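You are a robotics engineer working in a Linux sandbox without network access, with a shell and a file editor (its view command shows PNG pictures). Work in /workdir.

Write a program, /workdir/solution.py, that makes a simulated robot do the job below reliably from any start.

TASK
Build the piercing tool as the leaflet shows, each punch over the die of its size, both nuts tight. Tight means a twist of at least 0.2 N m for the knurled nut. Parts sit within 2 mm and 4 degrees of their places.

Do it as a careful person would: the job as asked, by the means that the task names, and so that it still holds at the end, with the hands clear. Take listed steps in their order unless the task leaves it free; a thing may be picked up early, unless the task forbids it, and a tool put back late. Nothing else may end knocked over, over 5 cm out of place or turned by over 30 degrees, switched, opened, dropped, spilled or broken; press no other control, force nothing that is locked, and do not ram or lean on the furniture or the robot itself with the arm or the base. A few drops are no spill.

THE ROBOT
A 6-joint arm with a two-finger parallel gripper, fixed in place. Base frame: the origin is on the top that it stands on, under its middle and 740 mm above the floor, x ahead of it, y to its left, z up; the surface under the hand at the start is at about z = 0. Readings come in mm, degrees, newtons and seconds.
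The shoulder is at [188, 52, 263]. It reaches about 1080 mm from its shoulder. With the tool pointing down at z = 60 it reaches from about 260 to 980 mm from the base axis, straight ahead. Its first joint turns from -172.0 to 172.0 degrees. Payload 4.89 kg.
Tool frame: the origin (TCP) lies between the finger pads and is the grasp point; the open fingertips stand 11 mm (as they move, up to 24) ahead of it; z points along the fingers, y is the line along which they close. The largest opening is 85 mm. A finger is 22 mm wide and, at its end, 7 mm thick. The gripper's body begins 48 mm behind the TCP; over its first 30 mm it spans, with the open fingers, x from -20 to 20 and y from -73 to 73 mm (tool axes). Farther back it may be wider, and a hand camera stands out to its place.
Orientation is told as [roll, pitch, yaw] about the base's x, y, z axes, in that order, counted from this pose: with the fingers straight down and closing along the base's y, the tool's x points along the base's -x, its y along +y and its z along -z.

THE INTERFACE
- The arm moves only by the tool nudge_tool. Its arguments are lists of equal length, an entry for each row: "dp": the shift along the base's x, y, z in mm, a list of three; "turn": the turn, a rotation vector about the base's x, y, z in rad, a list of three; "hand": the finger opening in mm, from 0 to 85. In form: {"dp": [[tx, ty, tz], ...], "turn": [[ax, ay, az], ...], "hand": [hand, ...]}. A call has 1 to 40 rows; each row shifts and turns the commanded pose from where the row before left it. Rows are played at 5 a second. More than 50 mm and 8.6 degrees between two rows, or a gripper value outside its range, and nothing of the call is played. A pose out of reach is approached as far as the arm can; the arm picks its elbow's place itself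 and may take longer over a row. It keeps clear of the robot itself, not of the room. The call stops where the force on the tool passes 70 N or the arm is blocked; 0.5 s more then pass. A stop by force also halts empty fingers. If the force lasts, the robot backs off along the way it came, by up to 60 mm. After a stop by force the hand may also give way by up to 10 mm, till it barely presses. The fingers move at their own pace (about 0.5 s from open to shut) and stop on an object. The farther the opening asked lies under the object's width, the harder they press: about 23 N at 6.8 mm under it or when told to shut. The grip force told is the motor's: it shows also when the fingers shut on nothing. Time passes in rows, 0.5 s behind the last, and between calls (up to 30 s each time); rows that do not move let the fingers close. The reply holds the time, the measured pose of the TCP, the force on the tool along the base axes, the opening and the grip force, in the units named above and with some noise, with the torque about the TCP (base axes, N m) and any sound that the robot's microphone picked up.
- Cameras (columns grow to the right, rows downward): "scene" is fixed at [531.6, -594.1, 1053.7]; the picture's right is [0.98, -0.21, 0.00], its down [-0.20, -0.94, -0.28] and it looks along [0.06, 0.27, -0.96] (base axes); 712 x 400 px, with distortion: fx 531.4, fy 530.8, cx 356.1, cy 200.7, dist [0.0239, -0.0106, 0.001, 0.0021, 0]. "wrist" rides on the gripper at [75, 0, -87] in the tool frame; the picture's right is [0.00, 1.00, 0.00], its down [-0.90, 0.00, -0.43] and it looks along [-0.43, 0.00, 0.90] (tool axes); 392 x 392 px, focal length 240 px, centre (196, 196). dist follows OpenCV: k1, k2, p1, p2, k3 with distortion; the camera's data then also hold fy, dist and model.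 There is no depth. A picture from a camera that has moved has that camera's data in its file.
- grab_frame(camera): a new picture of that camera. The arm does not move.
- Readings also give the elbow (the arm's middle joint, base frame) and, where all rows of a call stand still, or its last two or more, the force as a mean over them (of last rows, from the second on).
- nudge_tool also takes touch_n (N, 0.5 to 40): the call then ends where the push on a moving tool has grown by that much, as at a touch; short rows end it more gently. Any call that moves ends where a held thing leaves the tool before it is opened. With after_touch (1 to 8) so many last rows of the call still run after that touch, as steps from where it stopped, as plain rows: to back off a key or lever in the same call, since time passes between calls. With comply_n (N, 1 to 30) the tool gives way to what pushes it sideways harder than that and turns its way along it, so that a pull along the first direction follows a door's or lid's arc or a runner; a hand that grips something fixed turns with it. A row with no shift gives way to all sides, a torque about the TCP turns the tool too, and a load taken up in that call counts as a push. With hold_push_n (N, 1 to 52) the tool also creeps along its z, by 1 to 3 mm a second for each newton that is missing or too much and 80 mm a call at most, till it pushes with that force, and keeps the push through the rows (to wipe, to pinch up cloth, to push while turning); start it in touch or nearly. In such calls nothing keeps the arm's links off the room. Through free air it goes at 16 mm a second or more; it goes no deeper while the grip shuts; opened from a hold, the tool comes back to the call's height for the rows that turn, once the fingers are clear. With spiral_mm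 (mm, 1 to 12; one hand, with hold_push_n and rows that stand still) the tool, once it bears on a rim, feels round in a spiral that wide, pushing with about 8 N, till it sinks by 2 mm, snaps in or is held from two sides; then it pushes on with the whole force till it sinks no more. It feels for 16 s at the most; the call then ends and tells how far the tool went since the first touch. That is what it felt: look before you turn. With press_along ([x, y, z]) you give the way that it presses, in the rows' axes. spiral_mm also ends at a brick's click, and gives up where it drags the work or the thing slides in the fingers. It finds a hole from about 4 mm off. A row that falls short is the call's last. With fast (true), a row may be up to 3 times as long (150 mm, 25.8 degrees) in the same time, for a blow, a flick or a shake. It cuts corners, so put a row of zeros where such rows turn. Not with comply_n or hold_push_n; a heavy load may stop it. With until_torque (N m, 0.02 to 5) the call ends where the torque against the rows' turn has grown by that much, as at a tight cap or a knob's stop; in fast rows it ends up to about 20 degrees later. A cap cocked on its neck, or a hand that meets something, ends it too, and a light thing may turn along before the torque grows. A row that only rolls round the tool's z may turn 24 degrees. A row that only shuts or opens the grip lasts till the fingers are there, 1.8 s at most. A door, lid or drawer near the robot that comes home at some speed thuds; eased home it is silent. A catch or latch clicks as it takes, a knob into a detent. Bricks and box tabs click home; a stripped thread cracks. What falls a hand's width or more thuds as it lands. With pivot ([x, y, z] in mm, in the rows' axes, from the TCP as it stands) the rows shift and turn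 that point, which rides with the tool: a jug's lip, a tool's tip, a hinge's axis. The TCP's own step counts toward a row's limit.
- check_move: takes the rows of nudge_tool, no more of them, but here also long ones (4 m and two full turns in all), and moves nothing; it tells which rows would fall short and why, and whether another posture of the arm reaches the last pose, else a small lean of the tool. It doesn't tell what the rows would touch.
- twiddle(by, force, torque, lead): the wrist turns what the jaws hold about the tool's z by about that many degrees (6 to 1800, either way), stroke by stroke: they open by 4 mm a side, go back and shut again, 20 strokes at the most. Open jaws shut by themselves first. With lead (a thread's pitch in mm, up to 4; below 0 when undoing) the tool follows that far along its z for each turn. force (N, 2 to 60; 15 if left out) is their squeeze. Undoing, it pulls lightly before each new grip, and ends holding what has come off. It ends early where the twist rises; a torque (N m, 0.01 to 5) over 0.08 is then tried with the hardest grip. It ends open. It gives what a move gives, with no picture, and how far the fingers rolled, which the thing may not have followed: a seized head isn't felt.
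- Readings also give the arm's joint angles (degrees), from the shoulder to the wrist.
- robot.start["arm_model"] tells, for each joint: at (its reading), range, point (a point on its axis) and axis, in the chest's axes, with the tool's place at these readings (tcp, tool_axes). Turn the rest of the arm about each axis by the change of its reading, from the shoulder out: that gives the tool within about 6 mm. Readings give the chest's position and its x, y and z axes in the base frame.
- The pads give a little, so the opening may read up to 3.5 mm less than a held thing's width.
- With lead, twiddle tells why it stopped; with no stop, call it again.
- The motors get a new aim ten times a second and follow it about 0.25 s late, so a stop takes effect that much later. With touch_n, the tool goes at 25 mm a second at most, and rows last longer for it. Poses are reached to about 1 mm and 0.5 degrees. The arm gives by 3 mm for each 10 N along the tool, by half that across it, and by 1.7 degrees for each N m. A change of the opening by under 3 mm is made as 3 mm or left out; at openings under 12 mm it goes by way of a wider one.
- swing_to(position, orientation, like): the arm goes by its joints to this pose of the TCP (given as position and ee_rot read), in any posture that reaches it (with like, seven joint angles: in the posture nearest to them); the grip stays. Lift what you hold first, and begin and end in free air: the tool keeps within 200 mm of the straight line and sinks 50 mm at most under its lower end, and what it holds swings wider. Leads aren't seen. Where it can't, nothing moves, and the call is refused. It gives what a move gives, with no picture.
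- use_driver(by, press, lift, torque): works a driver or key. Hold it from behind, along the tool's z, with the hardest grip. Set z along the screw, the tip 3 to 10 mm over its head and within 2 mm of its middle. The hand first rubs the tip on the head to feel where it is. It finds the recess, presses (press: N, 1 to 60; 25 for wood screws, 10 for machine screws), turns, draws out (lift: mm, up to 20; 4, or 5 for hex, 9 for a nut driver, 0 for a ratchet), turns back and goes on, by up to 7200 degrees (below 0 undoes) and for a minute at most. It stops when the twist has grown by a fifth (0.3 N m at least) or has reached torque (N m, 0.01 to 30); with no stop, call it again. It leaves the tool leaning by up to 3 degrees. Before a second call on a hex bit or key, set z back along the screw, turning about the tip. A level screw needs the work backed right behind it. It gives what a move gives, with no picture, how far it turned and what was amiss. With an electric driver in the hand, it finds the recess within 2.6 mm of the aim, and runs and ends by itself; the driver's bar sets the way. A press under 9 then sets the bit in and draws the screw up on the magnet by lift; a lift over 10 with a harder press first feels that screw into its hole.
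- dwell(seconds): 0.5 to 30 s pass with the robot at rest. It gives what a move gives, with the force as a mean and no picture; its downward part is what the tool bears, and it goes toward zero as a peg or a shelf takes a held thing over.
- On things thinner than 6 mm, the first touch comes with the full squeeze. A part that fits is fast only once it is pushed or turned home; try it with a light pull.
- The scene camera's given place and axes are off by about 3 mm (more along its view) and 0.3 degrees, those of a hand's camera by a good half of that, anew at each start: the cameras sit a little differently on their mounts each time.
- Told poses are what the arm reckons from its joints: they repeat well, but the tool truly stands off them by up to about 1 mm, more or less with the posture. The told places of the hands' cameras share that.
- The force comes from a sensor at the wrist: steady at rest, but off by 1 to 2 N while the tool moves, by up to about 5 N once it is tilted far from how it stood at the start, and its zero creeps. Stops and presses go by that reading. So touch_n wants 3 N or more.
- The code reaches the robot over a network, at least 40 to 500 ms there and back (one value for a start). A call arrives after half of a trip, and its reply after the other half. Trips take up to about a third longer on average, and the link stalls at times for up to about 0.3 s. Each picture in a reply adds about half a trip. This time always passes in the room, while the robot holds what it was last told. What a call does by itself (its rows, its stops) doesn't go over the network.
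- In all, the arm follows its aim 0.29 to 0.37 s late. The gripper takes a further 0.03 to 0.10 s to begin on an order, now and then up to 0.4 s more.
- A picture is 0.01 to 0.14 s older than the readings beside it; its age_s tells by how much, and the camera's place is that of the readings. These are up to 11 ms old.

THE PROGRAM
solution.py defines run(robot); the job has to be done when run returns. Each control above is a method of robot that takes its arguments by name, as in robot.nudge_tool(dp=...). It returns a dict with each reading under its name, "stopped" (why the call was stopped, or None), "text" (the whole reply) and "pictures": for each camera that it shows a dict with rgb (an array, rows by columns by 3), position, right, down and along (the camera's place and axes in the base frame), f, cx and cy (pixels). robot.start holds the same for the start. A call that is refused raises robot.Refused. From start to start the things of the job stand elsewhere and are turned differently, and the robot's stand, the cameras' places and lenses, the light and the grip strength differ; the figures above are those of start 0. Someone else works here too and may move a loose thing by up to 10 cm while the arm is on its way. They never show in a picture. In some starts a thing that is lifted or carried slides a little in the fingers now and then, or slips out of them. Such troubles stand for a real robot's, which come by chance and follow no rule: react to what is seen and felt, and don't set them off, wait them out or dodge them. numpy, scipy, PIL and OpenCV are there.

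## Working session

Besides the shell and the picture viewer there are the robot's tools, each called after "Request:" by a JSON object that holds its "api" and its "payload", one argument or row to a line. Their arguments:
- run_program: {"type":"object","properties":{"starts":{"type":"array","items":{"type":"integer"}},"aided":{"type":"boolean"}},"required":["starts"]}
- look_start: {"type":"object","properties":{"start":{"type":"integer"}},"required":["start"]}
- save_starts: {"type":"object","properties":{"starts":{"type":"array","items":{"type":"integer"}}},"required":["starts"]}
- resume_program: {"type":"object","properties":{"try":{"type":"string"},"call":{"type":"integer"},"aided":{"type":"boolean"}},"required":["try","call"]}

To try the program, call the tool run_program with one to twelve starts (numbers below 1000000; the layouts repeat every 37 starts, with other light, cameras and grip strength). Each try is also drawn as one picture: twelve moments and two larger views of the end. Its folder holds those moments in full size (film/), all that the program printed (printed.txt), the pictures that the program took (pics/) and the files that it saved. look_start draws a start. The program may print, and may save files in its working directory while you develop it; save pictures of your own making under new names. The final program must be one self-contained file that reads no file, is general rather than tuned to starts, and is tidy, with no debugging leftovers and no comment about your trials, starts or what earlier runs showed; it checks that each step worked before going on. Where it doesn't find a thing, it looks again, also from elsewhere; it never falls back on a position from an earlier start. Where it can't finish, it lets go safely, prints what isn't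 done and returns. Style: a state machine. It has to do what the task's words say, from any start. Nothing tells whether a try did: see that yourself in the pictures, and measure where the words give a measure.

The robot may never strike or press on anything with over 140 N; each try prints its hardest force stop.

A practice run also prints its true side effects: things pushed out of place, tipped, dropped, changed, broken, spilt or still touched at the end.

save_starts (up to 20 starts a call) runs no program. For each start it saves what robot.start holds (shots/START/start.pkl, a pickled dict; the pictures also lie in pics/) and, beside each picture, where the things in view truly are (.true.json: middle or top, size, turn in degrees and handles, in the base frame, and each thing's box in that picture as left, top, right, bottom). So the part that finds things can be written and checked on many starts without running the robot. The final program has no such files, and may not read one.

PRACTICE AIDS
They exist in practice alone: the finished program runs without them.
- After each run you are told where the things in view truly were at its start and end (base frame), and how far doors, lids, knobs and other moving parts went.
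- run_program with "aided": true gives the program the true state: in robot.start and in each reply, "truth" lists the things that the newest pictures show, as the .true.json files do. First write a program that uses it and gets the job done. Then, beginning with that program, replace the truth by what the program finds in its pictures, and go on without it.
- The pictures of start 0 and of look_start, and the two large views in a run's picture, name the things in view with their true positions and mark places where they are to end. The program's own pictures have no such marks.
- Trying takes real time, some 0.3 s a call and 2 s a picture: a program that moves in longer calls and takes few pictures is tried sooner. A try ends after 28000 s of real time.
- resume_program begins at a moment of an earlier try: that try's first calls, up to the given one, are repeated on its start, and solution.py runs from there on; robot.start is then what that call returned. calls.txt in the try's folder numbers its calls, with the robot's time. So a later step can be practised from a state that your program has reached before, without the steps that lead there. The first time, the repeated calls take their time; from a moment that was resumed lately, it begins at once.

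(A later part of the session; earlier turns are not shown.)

```bash
cd /workdir && cat src/a_head.py src/b_vision.py
```

```text
"""Build the piercing tool as its leaflet shows.

The program is a state machine (class Job).  It surveys the bench, calibrates
the hand camera on the bolster and then, for each part in the leaflet's order,
finds it, picks it up, seats it and checks it with a picture.

Lengths are in mm and forces in N.  Poses are 4 x 4 matrices in the base frame.
The frame of a part lies in the middle of its underside, with z up.
"""
import copy
import re
from dataclasses import dataclass
from functools import lru_cache

import cv2
import numpy as np
from scipy.spatial.transform import Rotation

UP = np.array([0.0, 0.0, 1.0])
ALL_ROUND = tuple(range(0, 360, 15))


# ---------------------------------------------------------------- geometry

def unit(v):
    v = np.asarray(v, float)
    return v / np.maximum(np.linalg.norm(v, axis=-1, keepdims=True), 1e-12)


def frame(axes=np.eye(3), origin=(0, 0, 0)):
    pose = np.eye(4)
    pose[:3, :3], pose[:3, 3] = axes, origin
    return pose


def shift(x=0.0, y=0.0, z=0.0):
    return frame(origin=(x, y, z))


def turn(axis, degrees):
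    return frame(Rotation.from_euler(axis, degrees, degrees=True).as_matrix())


def twist(motion):
    """The pose for a shift (first three numbers) and a rotation vector."""
    return frame(cv2.Rodrigues(np.array(motion[3:], float))[0], motion[:3])


def inverse(pose):
    return frame(pose[:3, :3].T, -pose[:3, :3].T @ pose[:3, 3])


def apply(pose, points):
    return np.asarray(points, float) @ pose[:3, :3].T + pose[:3, 3]


def moved(pose, offset):
    return frame(pose[:3, :3], pose[:3, 3] + offset)


def spun(pose, spins):
    return np.array([pose @ turn("z", spin) for spin in spins])


def angle(a, b):
    """Degrees between two directions."""
    return float(np.degrees(np.arccos(np.clip(unit(a) @ unit(b), -1, 1))))


def apart(a, b):
    return float(np.linalg.norm(a[:3, 3] - b[:3, 3]))


def swing(a, b):
    """The shortest rotation that takes direction a to direction b."""
    return twist(np.r_[0, 0, 0, unit(np.cross(a, b)) * np.radians(angle(a, b))])


def ramp(value, low, high):
    return np.clip((value - low) / (high - low), 0, 1)


class Solid:
    """A box, or a cylinder along z, centred in its frame."""

    def __init__(self, pose, half, round_=False):
        self.pose, self.half, self.round = pose, np.array(half, float), round_
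        self.ball = np.append(pose[:3, 3], np.sqrt(self.half @ self.half))

    @classmethod
    def box(cls, x, y, z):
        low, high = np.sort(np.array([x, y, z], float)).T
        return cls(frame(origin=(low + high) / 2), (high - low) / 2)

    @classmethod
    def rod(cls, radius, foot, top, x=0.0, y=0.0):
        return cls(shift(x, y, (foot + top) / 2), (radius, radius, (top - foot) / 2), True)

    def at(self, pose):
        return Solid(pose @ self.pose, self.half, self.round)

    def hull(self, grow=0.0):
        """Points whose convex hull is the solid."""
        a = np.radians(np.arange(0, 360, 30))
        rim = np.c_[np.cos(a), np.sin(a)] if self.round else [(1, 1), (1, -1), (-1, 1), (-1, -1)]
        points = np.array([(x, y, z) for x, y in rim for z in (-1, 1)])
        return apply(self.pose, points * (self.half + grow))

    def distance(self, points):
        q = np.abs((points - self.pose[:3, 3]) @ self.pose[:3, :3])
        if self.round:
            q = np.stack([np.hypot(q[..., 0], q[..., 1]), q[..., 2]], -1) - self.half[1:]
        else:
            q = q - self.half
        return np.linalg.norm(np.maximum(q, 0), axis=-1) + np.minimum(q.max(-1), 0)

    def hides(self, points, eye, grow=0.0):
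        """Which of the points lie behind the solid, seen from the eye."""
        half = self.half + grow
        start, ray = (eye - self.pose[:3, 3]) @ self.pose[:3, :3], (points - eye) @ self.pose[:3, :3]
        ray[np.abs(ray) < 1e-9] = 1e-9
        a, b = (-half - start) / ray, (half - start) / ray
        enter = np.maximum(np.minimum(a, b).max(1), 0)
        leave = np.minimum(np.maximum(a, b).min(1), 1)
        hit = enter < leave
        if self.round:
            nearest = -(ray[:, :2] @ start[:2]) / (ray[:, :2] ** 2).sum(1)
            t = np.minimum(np.maximum(nearest, enter), leave)
            hit &= np.linalg.norm(start[:2] + t[:, None] * ray[:, :2], axis=1) < half[0]
        return hit


def placed(solids, pose):
    return [solid.at(pose) for solid in solids]


@lru_cache(None)
def circle(radius, z, x=0.0, spacing=1.5):
    """Points and tangents of a level circle."""
    a = np.linspace(0, 2 * np.pi, max(14, int(2 * np.pi * radius / spacing)), endpoint=False)
    return (np.c_[x + radius * np.cos(a), radius * np.sin(a), np.full(len(a), z)],
            np.c_[-np.sin(a), np.cos(a), np.zeros(len(a))])


def line(a, b, spacing=3.0):
    """Points and tangents of a straight edge, short of its corners."""
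    a, b = np.array(a, float), np.array(b, float)
    count = max(2, int(np.linalg.norm(b - a) / spacing))
    t = (np.arange(count) + 1) / (count + 1)
    return a + t[:, None] * (b - a), np.tile(unit(b - a), (count, 1))


def flanks(radius, foot, top, eye, x=0.0):
    """The two outlines of an upright cylinder, seen from the eye."""
    spread = np.arccos(min(radius / max(np.hypot(eye[0] - x, eye[1]), 1e-6), 1))
    sides = np.arctan2(eye[1], eye[0] - x) + np.array([spread, -spread])
    spots = np.c_[x + radius * np.cos(sides), radius * np.sin(sides)]
    spacing = 2.0 / max(np.hypot(eye[0] - x, eye[1]) / np.linalg.norm(eye), 0.05)
    return [line((*spot, foot), (*spot, top), spacing) for spot in spots]


@lru_cache(None)
def rectangle(x, y, z):
    corners = [(x[0], y[0], z), (x[1], y[0], z), (x[1], y[1], z), (x[0], y[1], z)]
    return tuple(line(a, b) for a, b in zip(corners, corners[1:] + corners[:1]))


# ---------------------------------------------------------------- the parts

class Turned:
    """A round part: a stack of (radius, foot, top) sections, perhaps bored.

    The fingers take it by its last section.  Its holds are the heights down to
    which they may reach, best first.  Its twins are the turns that leave it
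    unchanged, its falls the poses in which it comes to lie (or to lean, tipped
    by so many degrees), its rests those in which it can be set down.  Its
    footprint and margin are those of it lying.
    """

    def __init__(self, name, finish, sections, holds, bore=0.0, chamfer=0.0, tipped=None):
        self.name, self.finish, self.sections, self.holds = name, finish, sections, holds
        self.bore, self.chamfer = bore, chamfer
        self.radius, self.neck, self.height = sections[-1]
        self.width = 2 * self.radius
        self.solids = [Solid.rod(*section) for section in sections]
        self.opaque = [Solid.rod(r, foot + chamfer, top - chamfer) for r, foot, top in sections]
        self.flipped = shift(z=self.height) @ turn("y", 180)
        self.twins = np.vstack([spun(way, ALL_ROUND) for way in (np.eye(4), self.flipped)[:1 if self.neck else 2]])
        half, stem = self.height / 2, self.radius - sections[0][0]
        droop = np.degrees(np.arctan2(stem, self.neck)) if self.neck > half else 0.0
        self.lying = shift(self.neck - half, 0, self.radius) @ turn("y", 90 - droop) @ shift(z=-self.neck)
        self.falls = [self.lying]
        self.rests = [np.eye(4), *spun(self.lying, (0, 180))]
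        if tipped:
            edge = shift(sections[0][0])
            self.falls.append(shift(-4) @ turn("y", tipped) @ inverse(edge))
        self.footprint = [(foot - half, top - half, -r, r) for r, foot, top in sections]
        self.margin = [(-half - 7, half + 7, -self.radius - 7, self.radius + 7)]

    def edges(self, eye):
        curves = [circle(self.radius - self.chamfer, self.height)] if self.chamfer else []
        for radius, foot, top in self.sections:
            curves += flanks(radius, foot + self.chamfer, top - self.chamfer, eye)
            curves += [circle(radius, foot + self.chamfer), circle(radius, top - self.chamfer)]
        if self.bore:
            curves += [circle(self.bore, 0), circle(self.bore, self.height)]
        return curves

    def crown(self, up):
        """Curves on the surface that faces up, where the finish shows best."""
        if abs(up[2]) > 0.7:
            radius, z = (self.radius, self.height) if up[2] > 0 else (self.sections[0][0], 0.0)
            return [circle((radius + self.bore) / 2 if self.bore else radius / 4, z)]
        ways = [apply(turn("z", spin), unit(up * (1, 1, 0))) for spin in range(-40, 41, 20)]
        return [line(radius * way + foot * UP, radius * way + top * UP, 2.0)
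                for radius, foot, top in self.sections for way in ways]


class Coil(Turned):
    """A spring of round wire: its outlines lie short of its ends by the chamfer, and from the side it is ribbed."""

    def edges(self, eye):
        ends = self.chamfer, self.height - self.chamfer
        curves = flanks(self.radius, *ends, eye) + [circle(r, z) for r in (self.radius, self.bore) for z in ends]
        for z in np.arange(6.0, self.height - 5, 2.0):
            points, tangents = circle(self.radius, z)
            facing = (unit(eye - points) * np.cross(tangents, UP)).sum(1) > 0.7
            curves.append((points[facing], tangents[facing]))
        return curves


class Plate:
    """A flat part with (x, diameter) holes and studs along its middle line.

    Seen from above it fills its footprint and leaves its margin bare.
    """

    holds, rests, bevel = (2.0, 4.0, 5.5), [np.eye(4)], 0.2

    def __init__(self, name, finish, size, holes=(), studs=(), flange=0.0):
        self.name, self.finish, self.holes, self.studs = name, finish, holes, studs
        self.length, self.width, self.height = size
        self.twins = spun(np.eye(4), (0, 180) if all((-x, d) in holes for x, d in holes) else (0,))
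        x, y = self.length / 2, self.width / 2
        self.footprint, self.margin = [(-x, x, -y, y)], [(-x - 12, x + 12, -y - 12, y + 12)]
        self.solids = [Solid.box((-x, x), (-y, y), (0, self.height))]
        self.solids += [Solid.rod(STUD_RADIUS, self.height, STUD_TOP, at) for at in studs]
        self.solids += [Solid.box((-x - flange, x + flange), (-y, y), (0, 5))] if flange else []
        self.opaque = self.solids

    def edges(self, eye):
        x, y = self.length / 2 - self.bevel, self.width / 2 - self.bevel
        curves = list(rectangle((-x, x), (-y, y), self.height))
        curves += [circle(d / 2, self.height, at, 2.0) for at, d in self.holes]
        for at in self.studs:
            curves += flanks(STUD_RADIUS, self.height, STUD_TOP, eye, at)
        return curves

    def crown(self, up):
        x, y = self.length / 2 - 4, self.width / 2 - 4
        return rectangle((-x, x), (-y, y), self.height)


class Rails:
    """The two bars on which plates are laid out."""

    name, finish, height = "rails", "cream", 10.0
    footprint = [(-145, 145, y - 6, y + 6) for y in (-54, 54)]
    margin = [(-160, 160, y - 18, y + 18) for y in (-54, 54)]
    solids = opaque = [Solid.box(bar[:2], bar[2:], (0, 10)) for bar in footprint]

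    def edges(self, eye):
        return [edge for bar in self.footprint for edge in rectangle(bar[:2], bar[2:], self.height)]


class Leaflet:
    """The leaning board; its frame lies in the middle of its lower edge."""

    name, finish, height = "leaflet", "print", 2.0
    board = shift(z=4) @ turn("x", 60.8)
    footprint = [(-210, 210, 0, 40)]
    margin = [(-250, 250, -20, 0), (-250, -215, 0, 30), (215, 250, 0, 30)]
    solids = opaque = [Solid.box((-210, 210), (0, 297), (-4, 0)).at(board),
                       Solid.box((-210, 210), (3, 193), (0, 2))]

    def edges(self, eye):
        return [(apply(self.board, points), tangents @ self.board[:3, :3].T)
                for points, tangents in rectangle((-210, 210), (0, 297), 0)]


STUD_RADIUS, STUD_TOP = 3.0, 38.0
THREAD_PITCH = 1.0
PILLAR_X = (-72.0, 72.0)
STUD_X = (-46.0, 46.0)
STATION_X = (-23.8, -1.9, 24.1)
SIZES = {"small": 6.0, "medium": 9.0, "large": 12.0}


def tool_holes(pillar, over):
    """Two pillar holes and three stations, each so much wider than its punch."""
    return ([(x, pillar) for x in PILLAR_X]
            + [(x, size + over) for x, size in zip(STATION_X, SIZES.values())])


LEAFLET, RAILS = Leaflet(), Rails()
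HOLDER = Plate("holder", "cream", (210, 36, 26), [(-90, 18), (-45, 18), (0, 14), (45, 8), (90, 11)], flange=13.0)
HOLDER_FLOOR = 4.0
BOLSTER = Plate("bolster", "green", (210, 90, 22), tool_holes(17.0, 9.0))
DIE_PLATE = Plate("die plate", "steel", (180, 46, 9), tool_holes(17.2, 9.4))
STRIPPER = Plate("stripper plate", "yellow", (180, 46, 10), tool_holes(17.2, 1.2))
PUNCH_PLATE = Plate("punch plate", "black", (180, 46, 8), tool_holes(17.2, 1.0), STUD_X)
BACKING = Plate("backing plate", "blue", (122, 40, 10), [(x, 7.4) for x in STUD_X])
PILLAR = Turned("guide pillar", "steel", [(8, 0, 87)], (60, 36), chamfer=2.0)
SPRING = Coil("die spring", "yellow", [(13.3, 0, 30)], (6, 2), bore=8.7, chamfer=3.0)
NUT = Turned("knurled nut", "yellow", [(7, 0, 7.5), (12.35, 7.5, 18)], (7, 2), bore=3.8, chamfer=0.15, tipped=49.0)
BUSHES = [Turned(f"{name} die bush", "steel", [(size / 2 + 4, 0, 17)], (9.5, 1.5), size / 2 + 0.2, 0.85)
          for name, size in SIZES.items()]
PUNCHES = [Turned(f"{name} punch", "steel", [(size / 2, 0, 43), (size / 2 + 3, 43, 53)], (44.8, 42, 33.5), chamfer=0.5)
           for name, size in SIZES.items()]
UNKNOWN = Turned("unknown thing", "steel", [(30, 0, 20)], ())
PLATES = [BACKING, STRIPPER, PUNCH_PLATE, DIE_PLATE]
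TURNED = [PILLAR, SPRING, NUT, *BUSHES, *PUNCHES]


@dataclass
class Seat:
    """A part's place over the bolster: its foot enters at the mouth and ends at z."""

    shape: object
    x: float
    z: float
    mouth: float
    host: object = BOLSTER


PLATE_Z = 70.7
SEATS = [
    *(Seat(PILLAR, x, 4, 22) for x in PILLAR_X),
    *(Seat(bush, x, 14, 22) for bush, x in zip(BUSHES, STATION_X)),
    Seat(DIE_PLATE, 0, 22, 91),
    Seat(STRIPPER, 0, 31, 91),
    *(Seat(SPRING, x, 41, 91) for x in PILLAR_X),
    Seat(PUNCH_PLATE, 0, PLATE_Z, 91),
    *(Seat(punch, x, 35.7, 78.7, PUNCH_PLATE) for punch, x in zip(PUNCHES, STATION_X)),
    Seat(BACKING, 0, 88.7, 109, PUNCH_PLATE),
    *(Seat(NUT, x, 104.8, 109, PUNCH_PLATE) for x in STUD_X),
]


# ---------------------------------------------------------------- pictures

DARK_FLANK = 0.8    # a steel rod that lies on the bench looks so much thinner on either side


class View:
    """A picture with its camera, ready for colour and edge measurements."""

    def __init__(self, picture, blockers=(), mount=np.eye(4)):
        axes = np.array([picture["right"], picture["down"], picture["along"]], float).T
        self.told = frame(Rotation.from_matrix(axes).as_matrix(), picture["position"])
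        self.camera = self.told @ mount
        self.focal = np.array([picture["f"], picture.get("fy", picture["f"])], float)
        self.centre = np.array([picture["cx"], picture["cy"]], float) - 0.5
        self.dist = np.array(picture.get("dist", np.zeros(5)), float)
< truncated lines 365-384 >
...(points, float) - self.eye) @ self.camera[:3, :3]
        xy = q[..., :2] / np.maximum(q[..., 2:], 1.0)
        if self.dist.any():
            k1, k2, p1, p2, k3 = self.dist[:5]
            x, y = np.moveaxis(np.clip(xy, -1.3, 1.3), -1, 0)
            r2 = x * x + y * y
            gain = 1 + r2 * (k1 + r2 * (k2 + r2 * k3))
            xy = np.stack([x * gain + 2 * p1 * x * y + p2 * (r2 + 2 * x * x),
                           y * gain + p1 * (r2 + 2 * y * y) + 2 * p2 * x * y], -1)
        return xy * self.focal + self.centre

    def scale(self, point):
        """Pixels for each mm at that point."""
        return self.focal[0] / np.linalg.norm(point - self.eye)

    def along_sight(self, point, z):
        """The point at height z that shows in the same place as the given one."""
        return self.eye + (point - self.eye) * (z - self.eye[2]) / (point[2] - self.eye[2])

    def sees(self, points, others=()):
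        uv = self.project(points)
        seen = ((uv > 3) & (uv < self.size - 4)).all(1)
        solids = [*self.blockers, *others]
        if solids and seen.any():
            middle = points[seen].mean(0)
            extent = np.linalg.norm(points[seen] - middle, axis=1).max()
            balls, ray = np.array([solid.ball for solid in solids]), middle - self.eye
            t = np.clip((balls[:, :3] - self.eye) @ ray / (ray @ ray), 0, 1)
            miss = np.linalg.norm(self.eye + t[:, None] * ray - balls[:, :3], axis=1) - balls[:, 3]
            for k in np.flatnonzero(miss < extent + 2):
                seen &= ~solids[k].hides(points, self.eye, 0.7)
        return seen

    def cover(self, solids, grow=0.0):
        """A mask of the pixels that the solids take up."""
        mask = np.zeros(self.rgb.shape[:2], np.uint8)
        for solid in solids:
            uv = np.clip(self.project(solid.hull(grow)), -3000, 3000)
            cv2.fillConvexPoly(mask, cv2.convexHull(np.round(uv).astype(np.int32)), 1)
        return mask > 0

    def colour(self, finish):
        """How much each pixel looks like that finish (0 to 1), judged against the bench."""
        light, warm, green = cv2.split(self.tone)
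        grey = ramp(-warm, 0.14, 0.3) * ramp(warm, -0.8, -0.65) * ramp(-green, -0.11, -0.06)
        if finish == "steel":
            return grey * ramp(light, -0.7, -0.3)
        if finish == "black":
            return grey * ramp(-light, 0.05, 0.35)
        if finish == "cream":
            return grey * ramp(light, 0.1, 0.35) * ramp(warm, -0.46, -0.38)
        if finish == "yellow":
            return ramp(green, 0.05, 0.11) * ramp(warm, -0.35, -0.22)
        if finish == "green":
            return ramp(green, 0.08, 0.14) * ramp(-warm, 0.3, 0.42)
        if finish == "blue":
            return ramp(-warm, 0.7, 0.9)
        wood = ramp(-np.abs(warm), -0.26, -0.16) * ramp(-np.abs(green), -0.08, -0.05)
        return wood if finish == "wood" else 1 - wood

    def silhouette(self):
        """The view with no edges but those between the bench and what stands on it."""
        view, mask = copy.copy(self), cv2.GaussianBlur(cv2.medianBlur(self.colour("print"), 5), (0, 0), 1)
        view.gx, view.gy = (cv2.Scharr(np.dstack([mask] * 3), cv2.CV_32F, *order) for order in ((1, 0), (0, 1)))
        return view

    def sample(self, image, uv, smooth=cv2.INTER_LINEAR):
        uv = np.asarray(uv, np.float32)
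        return cv2.remap(image, uv if uv.ndim == 3 else uv[None], None, smooth)


class Plan:
    """A level square of the room, onto which views are laid flat."""

    def __init__(self, views, centre, reach, z, step, known=()):
        offsets = np.arange(-reach, reach + step, step)
        x, y = np.meshgrid(centre[0] + offsets, centre[1] + offsets)
        self.points, self.step = np.dstack([x, y, np.full_like(x, z)]), step
        self.layers = []
        for view in views:
            free = ~(view.cover(view.blockers, 2) | view.cover(known, 1))
            uv = view.project(self.points).astype(np.float32)
            near = 400 / np.linalg.norm(self.points - view.eye, axis=2)
            self.layers.append((view, uv, view.sample(free.astype(np.float32), uv) * near ** 4))
        self.seen = sum(weight for _, _, weight in self.layers)

    def laid(self, image_of):
        total = sum(view.sample(image_of(view), uv) * weight for view, uv, weight in self.layers)
        return (total / (self.seen + 1e-4)).astype(np.float32)

    def colour(self, finish):
        return self.laid(lambda view: view.colour(finish))

    def stencil(self, boxes, yaw, size):
        """A mask of the (x0, x1, y0, y1) boxes, turned by the yaw."""
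        n = int(size / self.step) + 1
        y, x = np.mgrid[-n:n + 1, -n:n + 1] * self.step
        c, s = np.cos(np.radians(yaw)), np.sin(np.radians(yaw))
        u, v = c * x + s * y, c * y - s * x
        inside = np.max([np.min([u - x0, x1 - u, v - y0, y1 - v], 0) for x0, x1, y0, y1 in boxes], 0)
        return ramp(inside, -self.step / 2, self.step / 2).astype(np.float32)

    def blur(self, image, mm):
        return cv2.GaussianBlur(image, (0, 0), mm / self.step)


class TopPlan(Plan):
    """The plan just over a plate, where a part stands out by edges that are not those of the things known."""

    def __init__(self, view, plate, z, things):
        higher = [solid for thing in things for solid in thing.solids if solid.pose[2, 3] > plate.middle[2] + 6]
        super().__init__([view], plate.middle, plate.shape.length / 2 + 50, z, 1.5, higher)
        known = np.zeros(view.rgb.shape[:2], np.uint8)
        for thing in things:
            for u, v in view.project(apply(thing.pose, outline(thing.shape, thing.pose, view)[0])):
                cv2.circle(known, (round(u), round(v)), 3, 1, -1)
        edges = ramp(np.sqrt((view.gx ** 2 + view.gy ** 2).sum(2)), 1.5 * view.faint, 3 * view.faint) * (1 - known)
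        self.busy = cv2.morphologyEx(self.laid(lambda _: edges), cv2.MORPH_CLOSE, np.ones((7, 7)))

    def colour(self, finish):
        return 1 - self.busy if finish == "wood" else self.busy * super().colour(finish)


def correlate(image, kernel):
    return cv2.filter2D(image, -1, kernel, borderType=cv2.BORDER_CONSTANT)


def find_flat(shape, plan, count=3):
    """The likeliest poses of a thing that lies flat on the bench, judged by its colour in the plan."""
    like = plan.colour(shape.finish)
    contrast = like - plan.colour("wood")
    size = np.hypot(*np.abs(shape.margin).reshape(-1, 2, 2).max((0, 2)))

    def respond(yaw):
        inside = plan.stencil(shape.footprint, yaw, size)
        outside = plan.stencil(shape.margin, yaw, size) * (1 - inside)
        merit = correlate(contrast, inside / inside.sum() - 0.7 * outside / outside.sum())
        return merit * (correlate(like, outside / outside.sum()) < 0.3) if isinstance(shape, Turned) else merit

    yaws = np.arange(0, 180 if isinstance(shape, (Plate, Rails)) else 360, min(450 / size, 15))
    merit = np.array([respond(yaw) for yaw in yaws])
    merit[:, plan.blur(like, min(size / 2, 35)) < 0.03] = 0
    rest = shift(z=-shape.radius if isinstance(shape, Turned) else -shape.height)
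    poses = []
    while len(poses) < count and merit.max() > 0.5:
        k, row, column = np.unravel_index(merit.argmax(), merit.shape)
        spot = plan.points[row, column]
        poses.append(shift(*spot) @ turn("z", yaws[k]) @ rest)
        merit[:, np.linalg.norm(plan.points - spot, axis=2) < 0.5 * size] = 0
    return poses


def find_blobs(finish, plan, size=9.0):
    """Points of the plan that show small round patches of that finish."""
    smooth = plan.blur(plan.colour(finish), size)
    xx, xy, yy = (cv2.Sobel(smooth, -1, *order) / 4 for order in ((2, 0), (1, 1), (0, 2)))
    roundness = -((xx + yy) / 2 + np.hypot((xx - yy) / 2, xy)) * (size / plan.step) ** 2
    peaks = (roundness == cv2.dilate(roundness, np.ones((11, 11)))) & (roundness > 0.035)
    return plan.points[peaks & (plan.blur(plan.colour("wood"), 2 * size) > 0.2)]


def outline(shape, pose, view, others=()):
    """The edge points and tangents that the view shows, and their share of all."""
    eye = apply(inverse(pose), view.eye)
    points, tangents = (np.vstack(part) for part in zip(*shape.edges(eye)))
    own = np.ones(len(points), bool)
    for solid in shape.opaque:
        own &= ~solid.hides(points, eye, -0.1)
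    points, tangents = points[own], tangents[own]
    if shape.finish == "steel" and abs(pose[2, 2]) < 0.7:
        points[:, :2] -= DARK_FLANK * unit(points[:, :2]) * tangents[:, 2:]
    seen = view.sees(apply(pose, points), others)
    return points[seen], tangents[seen], seen.sum() / max(len(seen), 1)


def normals(view, pose, points, tangents):
    uv = view.project(apply(pose, points))
    along = unit(view.project(apply(pose, points + 0.1 * tangents)) - uv)
    return uv, along[:, ::-1] * (1, -1)


def nearest_edges(view, uv, normal, reach):
    """Across each outline point: the offset of the picture's edge, and how sure it is."""
    steps = np.arange(-reach - 0.5, reach + 0.6, 0.25)
    xy = uv[:, None] + steps[:, None] * normal[:, None]
    gx, gy = (view.sample(g, xy, cv2.INTER_CUBIC) for g in (view.gx, view.gy))
    nx, ny = normal[:, 0, None, None], normal[:, 1, None, None]
    across = np.linalg.norm(gx * nx + gy * ny, axis=2)
    along = np.linalg.norm(gy * nx - gx * ny, axis=2)
    left, middle, right = across[:, :-2], across[:, 1:-1], across[:, 2:]
    sure = middle ** 2 / (middle ** 2 + 3 * along[:, 1:-1] ** 2 + view.faint ** 2)
    sure *= (middle > left) & (middle >= right)
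    merit = sure * middle ** 0.3 * np.exp(-0.5 * (steps[1:-1] / (0.7 * reach)) ** 2)
    pick = np.arange(len(uv)), merit.argmax(1)
    bend = np.minimum(left[pick] - 2 * middle[pick] + right[pick], -1e-6)
    fine = np.clip(0.5 * (left[pick] - right[pick]) / bend, -0.5, 0.5)
    return steps[1:-1][pick[1]] + 0.25 * fine, sure[pick]


def grain(view, rows, normal):
    """For each row of pixels: how much the picture changes along the normals rather than across them."""
    gx, gy = view.sample(view.gx, rows), view.sample(view.gy, rows)
    nx, ny = normal[:, :1].astype(np.float32), normal[:, 1:].astype(np.float32)
    across, along = ((gx * nx + gy * ny) ** 2).sum(2), ((gy * nx - gx * ny) ** 2).sum(2)
    return ((across - along) / (across + along + (2 * view.faint) ** 2)).mean(1)


def slide(shape, pose, view, reach, others=()):
    """Shift a pose over the bench to where its outline lies best on the picture's edges."""
    points, tangents, _ = outline(shape, pose, view, others)
    if len(points) < 8:
        return -1.0, pose
    thin = slice(None, None, len(points) // 200 + 1)
    uv, normal = normals(view, pose, points[thin], tangents[thin])
    top = apply(pose, (0, 0, shape.height))
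    offsets = np.arange(-reach, reach + 0.01, max(0.8 / view.scale(top), reach / 14))
    shifts = np.array([(x, y, 0) for x in offsets for y in offsets])
    xy = uv[None] + (view.project(top + shifts) - view.project(top))[:, None]
    merit = grain(view, xy, normal)
    return float(merit.max()), moved(pose, shifts[merit.argmax()])


def edge_equations(shape, pose, view, reach, basis, others=()):
    """Weighted linear equations for a small twist of the pose in the basis frame."""
    points, tangents, _ = outline(shape, pose, view, others)
    if len(points) < 4:
        return np.zeros((0, 6)), np.zeros(0)
    uv, normal = normals(view, pose, points, tangents)
    offset, sure = nearest_edges(view, uv, normal, reach)
    local = apply(inverse(basis) @ pose, points)
    motions = [np.tile(axis, (len(local), 1)) for axis in np.eye(3)]
    motions += [np.cross(axis, local) for axis in np.eye(3)]
    slopes = np.array([((view.project(apply(basis, local + 1e-4 * m)) - uv) * normal).sum(1) / 1e-4
                       for m in motions]).T
    weight = np.sqrt(sure / (1 + (offset / (0.35 * reach)) ** 2))
    return slopes * weight[:, None], offset * weight


def agreement(shape, pose, view, others=()):
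    """How well the outline lies on edges (0 to 1), and the share of it that is in view."""
    points, tangents, share = outline(shape, pose, view, others)
    if len(points) < 8:
        return 0.0, 0.0
    offset, sure = nearest_edges(view, *normals(view, pose, points, tangents), 1.5)
    return float((sure * np.exp(-0.5 * (offset / 0.7) ** 2)).mean()), share


def likeness(shape, pose, view, others=()):
    """How much the upper side shows the shape's finish (0 to 1), and a grain along its curves (-1 to 1)."""
    points, tangents = (np.vstack(part) for part in zip(*shape.crown(pose[2, :3])))
    seen = view.sees(apply(pose, points), others)
    if seen.sum() < 4:
        return 0.0, 0.0
    uv, normal = normals(view, pose, points[seen], tangents[seen])
    glare = ramp(view.sample(view.rgb, uv)[..., :2].min(2), 235, 250)
    finish = np.maximum(view.sample(view.colour(shape.finish), uv), 0.4 * glare)
    return float(finish.mean()), float(grain(view, uv[None], normal)[0])


def fit(shape, pose, views, slack, others=(), basis=None, reaches=(3, 3, 2, 2, 1.5)):
    """Refine a pose on the pictures' edges.

    The slack tells how far it is expected to be off, along (mm) and about
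    (degrees) the axes of the basis frame, which is the part's own if not given.
    """
    basis = pose if basis is None else basis
    stiffness = np.diag(1 / np.r_[slack[:3], np.radians(slack[3:])] ** 2)
    total, relative = np.zeros(6), inverse(basis) @ pose
    for reach in reaches:
        rows = [edge_equations(shape, pose, view, reach, basis, others) for view in views]
        slopes, offsets = np.vstack([r[0] for r in rows]), np.concatenate([r[1] for r in rows])
        step = np.linalg.solve(slopes.T @ slopes + stiffness, slopes.T @ offsets - stiffness @ total)
        total += step
        basis = basis @ twist(step)
        pose = basis @ relative
    return frame(Rotation.from_matrix(pose[:3, :3]).as_matrix(), pose[:3, 3])


def calibrate(views, pose):
    """From several views of the bolster: its pose, and the hand camera's place on its mount."""
    mount, total = np.eye(4), np.zeros(12)
    slack = np.r_[20, 20, 0.5, np.radians([0.1, 0.1, 5]), 2, 2, 4, np.radians([0.3, 0.3, 0.3])]
    stiffness = np.diag(1 / slack ** 2)
    for reach in (5, 4, 3, 3, 2, 2, 1.5, 1.5):
        slopes, offsets = [], []
        for view in views:
            of_part, offset = edge_equations(BOLSTER, pose, view, reach, pose)
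            of_camera = edge_equations(BOLSTER, pose, view, reach, view.camera)[0]
            slopes.append(np.c_[of_part, -of_camera])
            offsets.append(offset)
        slopes, offsets = np.vstack(slopes), np.concatenate(offsets)
        step = np.linalg.solve(slopes.T @ slopes + stiffness, slopes.T @ offsets - stiffness @ total)
        total += step
        pose, mount = pose @ twist(step[:6]), mount @ twist(step[6:])
        for view in views:
            view.camera = view.told @ mount
    return pose, mount
```

```bash
cd /workdir && sed -n 14,45p src/b_vision.py; cat src/c_bench.py
```

```text
        self.camera = self.told @ mount
        self.focal = np.array([picture["f"], picture.get("fy", picture["f"])], float)
        self.centre = np.array([picture["cx"], picture["cy"]], float) - 0.5
        self.dist = np.array(picture.get("dist", np.zeros(5)), float)
        self.blockers = list(blockers)
        self.rgb = np.asarray(picture["rgb"], np.float32)[..., :3]
        self.size = np.array(self.rgb.shape[1::-1])
        red, green, blue = cv2.split(cv2.GaussianBlur(self.rgb, (0, 0), 0.7))
        level = (red + green + blue) / 3
        channels = np.dstack([level, 0.8 * (red - blue), green - (red + blue) / 2])
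        self.gx = cv2.Scharr(channels, cv2.CV_32F, 1, 0) / 32
        self.gy = cv2.Scharr(channels, cv2.CV_32F, 0, 1) / 32
        self.faint = 1.5 + 1.2 * float(np.median(np.linalg.norm(self.gx, axis=2)))
        red, green, blue = np.log(red + 8), np.log(green + 8), np.log(blue + 8)
        tone = np.dstack([(red + green + blue) / 3, red - blue, green - (red + blue) / 2])
        wood = (np.abs(tone[..., 1] - 0.52) < 0.26) & (np.abs(tone[..., 2] - 0.03) < 0.07)
        self.tone = tone - (np.median(tone[wood], 0) if wood.any() else np.zeros(3, np.float32))

    @property
    def eye(self):
        return self.camera[:3, 3]

    def project(self, points):
        q = (np.asarray(points, float) - self.eye) @ self.camera[:3, :3]
        xy = q[..., :2] / np.maximum(q[..., 2:], 1.0)
        if self.dist.any():
            k1, k2, p1, p2, k3 = self.dist[:5]
            x, y = np.moveaxis(np.clip(xy, -1.3, 1.3), -1, 0)
            r2 = x * x + y * y
            gain = 1 + r2 * (k1 + r2 * (k2 + r2 * k3))
            xy = np.stack([x * gain + 2 * p1 * x * y + p2 * (r2 + 2 * x * x),
                           y * gain + p1 * (r2 + 2 * y * y) + 2 * p2 * x * y], -1)


# ---------------------------------------------------------------- what is where

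@dataclass(eq=False)
class Thing:
    """A shape at a pose, with how well the pictures bear that out."""

    shape: object
    pose: np.ndarray
    score: float = 0.0

    @property
    def solids(self):
        return placed(self.shape.solids, self.pose)

    @property
    def middle(self):
        return apply(self.pose, (0, 0, self.shape.height / 2))

    @property
    def floor(self):
        return min(solid.hull()[:, 2].min() for solid in self.solids)

    @property
    def ceiling(self):
        return max(solid.hull()[:, 2].max() for solid in self.solids)


def solids_of(things):
    return [solid for thing in things for solid in thing.solids]


# How far a pose may be off, along (mm) and about (degrees) its three axes
LEVEL = (6, 6, 0.05, 0.02, 0.02, 5)
RESTING = (6, 6, 5, 6, 3, 5)
SEATED = (1.0, 1.0, 0.1, 0.05, 0.05, 0.4)
ON_STUD = (0.4, 0.4, 1.0, 0.05, 0.05, 0.4)
GRIPPED = (0.15, 0.15, 0.4, 0.05, 0.6, 0.05)
SLID = (0.2, 0.15, 2.0, 0.05, 3.0, 0.05)
SURE, FOUND, SITS, LOST = 0.54, 0.42, 0.33, 0.2
COLLAR_SHOWS = 1.2      # a nut on its head has all the edges of an upright one, and more to match


def showing(views, shape, pose, others):
    """The few views that show the shape best."""
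    views = [view for view in views if (np.abs(view.project(pose[:3, 3]) / view.size - 0.5) < 0.6).all()]
    merit = [outline(shape, pose, view, others)[2] * view.scale(pose[:3, 3]) for view in views]
    return [views[k] for k in np.argsort(merit)[::-1][:3] if merit[k] > 0.45 * max(merit)]


def judged(shape, pose, views, others):
    scores, shares = np.array([agreement(shape, pose, view, others) for view in views]).T
    return Thing(shape, pose, float(scores @ shares / max(shares.sum(), 0.6)))


def borne_out(thing, views, others):
    """The thing, marked down where its colour or, if it lies, the grain of its surface is wrong."""
    if isinstance(thing.shape, (Turned, Plate)):
        finish, lengthwise = max(likeness(thing.shape, thing.pose, view, others) for view in views)
        thing.score *= ramp(finish, 0.1, 0.45)
        if abs(thing.pose[2, 2]) < 0.3:
            thing.score *= ramp(-lengthwise if isinstance(thing.shape, Coil) else lengthwise, -0.6, 0.1)
    if thing.shape is NUT and thing.pose[2, 2] < -0.7:
        thing.score *= COLLAR_SHOWS
    return thing


def located(thing, views, slack, others):
    """The thing as the views show it, close to its pose."""
    pose = fit(thing.shape, thing.pose, views, slack, others)
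    return borne_out(judged(thing.shape, pose, views, others), views, others)


def settle(shape, pose, views, others, slack, reach):
    """The thing that fits the views best within reach of that pose, either way round."""
    views = showing(views, shape, pose, others)
    if not views:
        return Thing(shape, pose)
    ways = spun(pose, (0, 180) if isinstance(shape, Plate) else (0,))
    ways = [slide(shape, way, views[0], reach, others)[1] for way in ways]
    if isinstance(shape, Turned):
        basis = shift(*Thing(shape, ways[0]).middle)
        ways = [fit(shape, ways[0], views, slack, others, basis, (2.5, 2, 1.5))]
    else:
        ways = [fit(shape, way, views, slack, others, reaches=(5, 4, 3, 2, 1.5)) for way in ways]
    return borne_out(best(judged(shape, way, views, others) for way in ways), views, others)


def best(things):
    return max(things, key=lambda thing: thing.score, default=None)


def find_fixture(shape, views, centre, reach, others=()):
    """The best match for something that stands level on the bench, or None."""
    plan = Plan(views, centre, reach, shape.height, 4.0, others)
    found = best(settle(shape, pose, views, others, LEVEL, 20) for pose in find_flat(shape, plan))
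    return found if found and found.score > 0.7 * FOUND else None


def lined_up(leaflet, views):
    """The leaflet's pose, moved along it to where its lower corners stand out from the bench."""
    xs = np.arange(-500, 501, 5.0)
    strip = apply(leaflet.pose @ LEAFLET.board, [(x, y, 0) for y in range(15, 80, 15) for x in xs])
    votes = sum(view.sees(strip) * (view.sample(view.colour("print"), view.project(strip))[0] - 0.5) for view in views)
    profile = np.repeat([-1, 1, 0.3, 1, -1], [8, 8, 69, 8, 8])
    return leaflet.pose @ shift(xs[np.convolve(votes.reshape(-1, len(xs)).sum(0), profile, "same").argmax()])


def in_hand(held, tool, view, pushed):
    """The held thing anew, in the tool's frame: as it was gripped, unless the view shows that it slid.

    Unless it was pushed, it can only have slid down.
    """
    def refined(pose, slack):
        return judged(shape, fit(shape, pose, [view], slack, basis=pad), [view], ())

    shape, level = held.shape, unit(np.cross(tool[:3, 1], UP))
    pad = frame(np.c_[level, np.cross(UP, level), UP], apply(tool, (0, 0, fingertip(shape.width) - 5)))
    slides = [(sink, tilt) for sink in np.arange(-9 if pushed else -1.5, 12, 1.5) for tilt in range(-18, 19, 3)]
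    slides += [(sink, side * tilt) for sink in (-3, 0, 3) for side in (-1, 1) for tilt in range(21, 100, 4)]
    guesses = [pad @ shift(z=-sink) @ turn("y", tilt) @ inverse(pad) @ tool @ held.pose for sink, tilt in slides]
    guesses.sort(key=lambda pose: -agreement(shape, pose, view)[0])
    kept, slid = refined(tool @ held.pose, GRIPPED), best(refined(pose, SLID) for pose in guesses[:5])
    change = max(angle(slid.pose[:3, 2], kept.pose[:3, 2]), np.linalg.norm(slid.middle - kept.middle))
    need = 0.1 + kept.score * np.interp(change, (2, 5, 15, 45), (1, 1.35, 1.35, 2))
    found = slid if slid.score > max(need, 0.8 * FOUND) else kept
    return Thing(shape, inverse(tool) @ found.pose, found.score)


def fallen(shape, view, plan_at, level, others):
    """The likeliest poses of a round part that has come to rest anyhow on that level."""
    blobs = find_blobs(shape.finish, plan_at(level + min(shape.height, 25)))
    poses = [moved(way, view.along_sight(blob, level + share * shape.height) * (1, 1, 0) + level * UP)
             for blob in blobs for way, share in ((np.eye(4), 0.9), (shape.flipped, 0.4))[:2 if shape.neck else 1]]
    yaws = range(0, 360, 15) if shape.height < 40 else [way + off for way in (0, 180) for off in range(-6, 7, 3)]
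    for spot in find_flat(shape, plan_at(level + shape.radius), 4):
        for fall in shape.falls:
            matches = [slide(shape, way @ fall, view, 4, others) for way in spun(spot, yaws)]
            matches = [borne_out(Thing(shape, pose, merit), [view], others) for merit, pose in matches]
            poses += [thing.pose for thing in sorted(matches, key=lambda thing: -thing.score)[:2]]
    return poses


def propped(shape, pose, view, others):
    """The likeliest poses of a plate that shows about there, but leans on something."""
    leans = [turn("x", roll) for roll in (-28, -14, 14, 28)] + [turn("y", pitch) for pitch in (-16, -8, 8, 16)]
    matches = []
    for way in (pose @ spin @ lean for spin in spun(np.eye(4), (0, 180)) for lean in leans):
        middle = view.along_sight(pose[:3, 3], way[2, 3] - Thing(shape, way).floor)
        matches.append(slide(shape, frame(way[:3, :3], middle), view, 8, others))
    return [way for _, way in sorted(matches, key=lambda match: -match[0])[:2]]


class Bench:
    """What is known of the bench: its fixtures, the loose parts and the tool built so far."""

    def __init__(self):
        self.fixtures, self.loose, self.built = [], [], []
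        self.sought = None      # the shape that is needed now
        self.mistaken = []      # where it seemed to be, but could not be had

    @property
    def things(self):
        return self.fixtures + self.loose + self.built

    def solids(self, without=None):
        return solids_of(thing for thing in self.things if thing is not without)

    def candidates(self, shape):
        return [thing for thing in self.loose if thing.shape is shape]

    def doubts(self, thing):
        return sum(np.linalg.norm(thing.middle - spot) < 12 for spot in self.mistaken)

    def forget(self, thing):
        self.loose = [other for other in self.loose if other is not thing]
        self.mistaken.append(thing.middle)

    def in_the_way(self, thing):
        """Whether a loose thing lies on the tool."""
        return self.built[0].solids[0].distance(thing.middle * (1, 1, 0) + UP) < 5

    def update(self, views, centre, reach, astray=False):
        """Find anew the loose parts within reach of the centre; if astray, the sought one may lie anyhow."""
        def inside(thing):
            return thing.solids[0].distance(np.r_[centre[:2], thing.middle[2]]) < reach

        def in_sight(thing):
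            share = max(outline(thing.shape, thing.pose, view, self.solids(thing))[2] for view in views)
            return share > (0.3 if thing.shape is self.sought and np.linalg.norm(thing.middle - centre) < 5 else 0.6)

        earlier = [thing for thing in self.loose if inside(thing) and in_sight(thing)]
        self.loose = [thing for thing in self.loose if thing not in earlier]
        for matches in (self.plates(views, centre, reach, earlier, astray), self.in_holder(views),
                        self.turned(views, centre, reach, earlier, astray)):
            self.accept(list(filter(inside, matches)), views)

    def plates(self, views, centre, reach, earlier, astray):
        fixed = solids_of(self.built + [thing for thing in self.fixtures if thing.shape is not RAILS])
        plan = Plan(views, centre, reach + 110, 15.0, 4.0, fixed)
        for shape in filter(self.wanted, PLATES):
            poses = find_flat(shape, plan)
            if astray and shape is self.sought:
                poses += [way for pose in poses for way in propped(shape, pose, views[0], fixed)]
            for pose in [thing.pose for thing in earlier if thing.shape is shape] + poses:
                yield settle(shape, pose, views, fixed, RESTING, 8)

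    def in_holder(self, views):
        for holder in self.fixtures:
            for x, diameter in HOLDER.holes * (holder.shape is HOLDER):
                for shape in filter(self.wanted, (PILLAR, *PUNCHES)):
                    if 0 < diameter - 2 * shape.sections[0][0] < 3:
                        pose = shift(*apply(holder.pose, (x, 0, HOLDER_FLOOR)))
                        yield settle(shape, pose, views, self.solids(), LEVEL, 2)

    def turned(self, views, centre, reach, earlier, astray):
        known = self.solids()
        guesses = [(thing.shape, thing.pose) for thing in earlier if thing.shape in TURNED]
        for view in views:
            plan = Plan([view], view.along_sight(view.eye + view.camera[:3, 2], 15), 330, 15.0, 2.0, known)
            for finish in ("steel", "yellow"):
                for blob in find_blobs(finish, plan):
                    for shape in (shape for shape in TURNED if shape.finish == finish and self.wanted(shape)):
                        pose = shift(*view.along_sight(blob, 0.9 * shape.height)[:2])
                        if not any(other is shape and apart(guess, pose) < 5 for other, guess in guesses):
                            guesses.append((shape, pose))
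        if self.sought is NUT:
            guesses += [(shape, pose @ shape.flipped) for shape, pose in guesses]
        if astray and self.sought in TURNED:
            guesses += [(self.sought, pose) for pose in self.strays(views[0], centre, reach)]
        for shape, pose in guesses:
            if np.linalg.norm(Thing(shape, pose).middle[:2] - centre[:2]) < reach + 30:
                yield settle(shape, pose, views, known, LEVEL, 7 if abs(pose[2, 2]) > 0.9 else 2)

    def strays(self, view, centre, reach):
        """Poses in which the sought round part may lie on the bench, or on top of a plate."""
        shape, known = self.sought, self.solids()
        poses = fallen(shape, view, lambda z: Plan([view], centre, reach + 50, z, 1.5, known), 0, known)
        for plate in (thing for thing in self.things if thing.shape in (BOLSTER, *PLATES)):
            level, body = apply(plate.pose, plate.shape.height * UP)[2], plate.solids[0]
            if body.distance(np.r_[centre[:2], level]) < reach:
                for pose in fallen(shape, view, lambda z: TopPlan(view, plate, z, self.things), level, known):
                    if body.distance(np.r_[Thing(shape, pose).middle[:2], level]) < 8:
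                        poses.append(pose)
        return poses

    def wanted(self, shape):
        """How many parts of that shape are still to be built in."""
        return sum(seat.shape is shape for seat in SEATS[len(self.built) - 1:])

    def need(self, thing):
        """The score that a match has to reach.

        Spare ones have to be sure.  The sought one gets the benefit of the doubt, unless it was mistaken there before.
        """
        spare = len(self.candidates(thing.shape)) >= self.wanted(thing.shape)
        doubts = self.doubts(thing) - 1 if thing.shape is self.sought else 0
        return FOUND - 0.1 * isinstance(thing.shape, Coil) + 0.12 * spare + 0.07 * doubts

    def accept(self, things, views):
        """Take in the best matches that lie neither in nor behind others."""
        fixed, known = solids_of(self.built), len(self.loose)
        for thing in sorted(things, key=lambda thing: self.need(thing) - thing.score):
            if isinstance(thing.shape, Plate) and any(other.shape is thing.shape for other in self.loose[known:]):
                continue
            need = self.need(thing)
            others = solids_of(self.loose)
            if thing.score > need and all(solid.distance(thing.middle) > 4 for solid in others + fixed):
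                shown = showing(views, thing.shape, thing.pose, others)
                if shown and judged(thing.shape, thing.pose, shown, others).score > 0.8 * need:
                    self.loose.append(thing)
```

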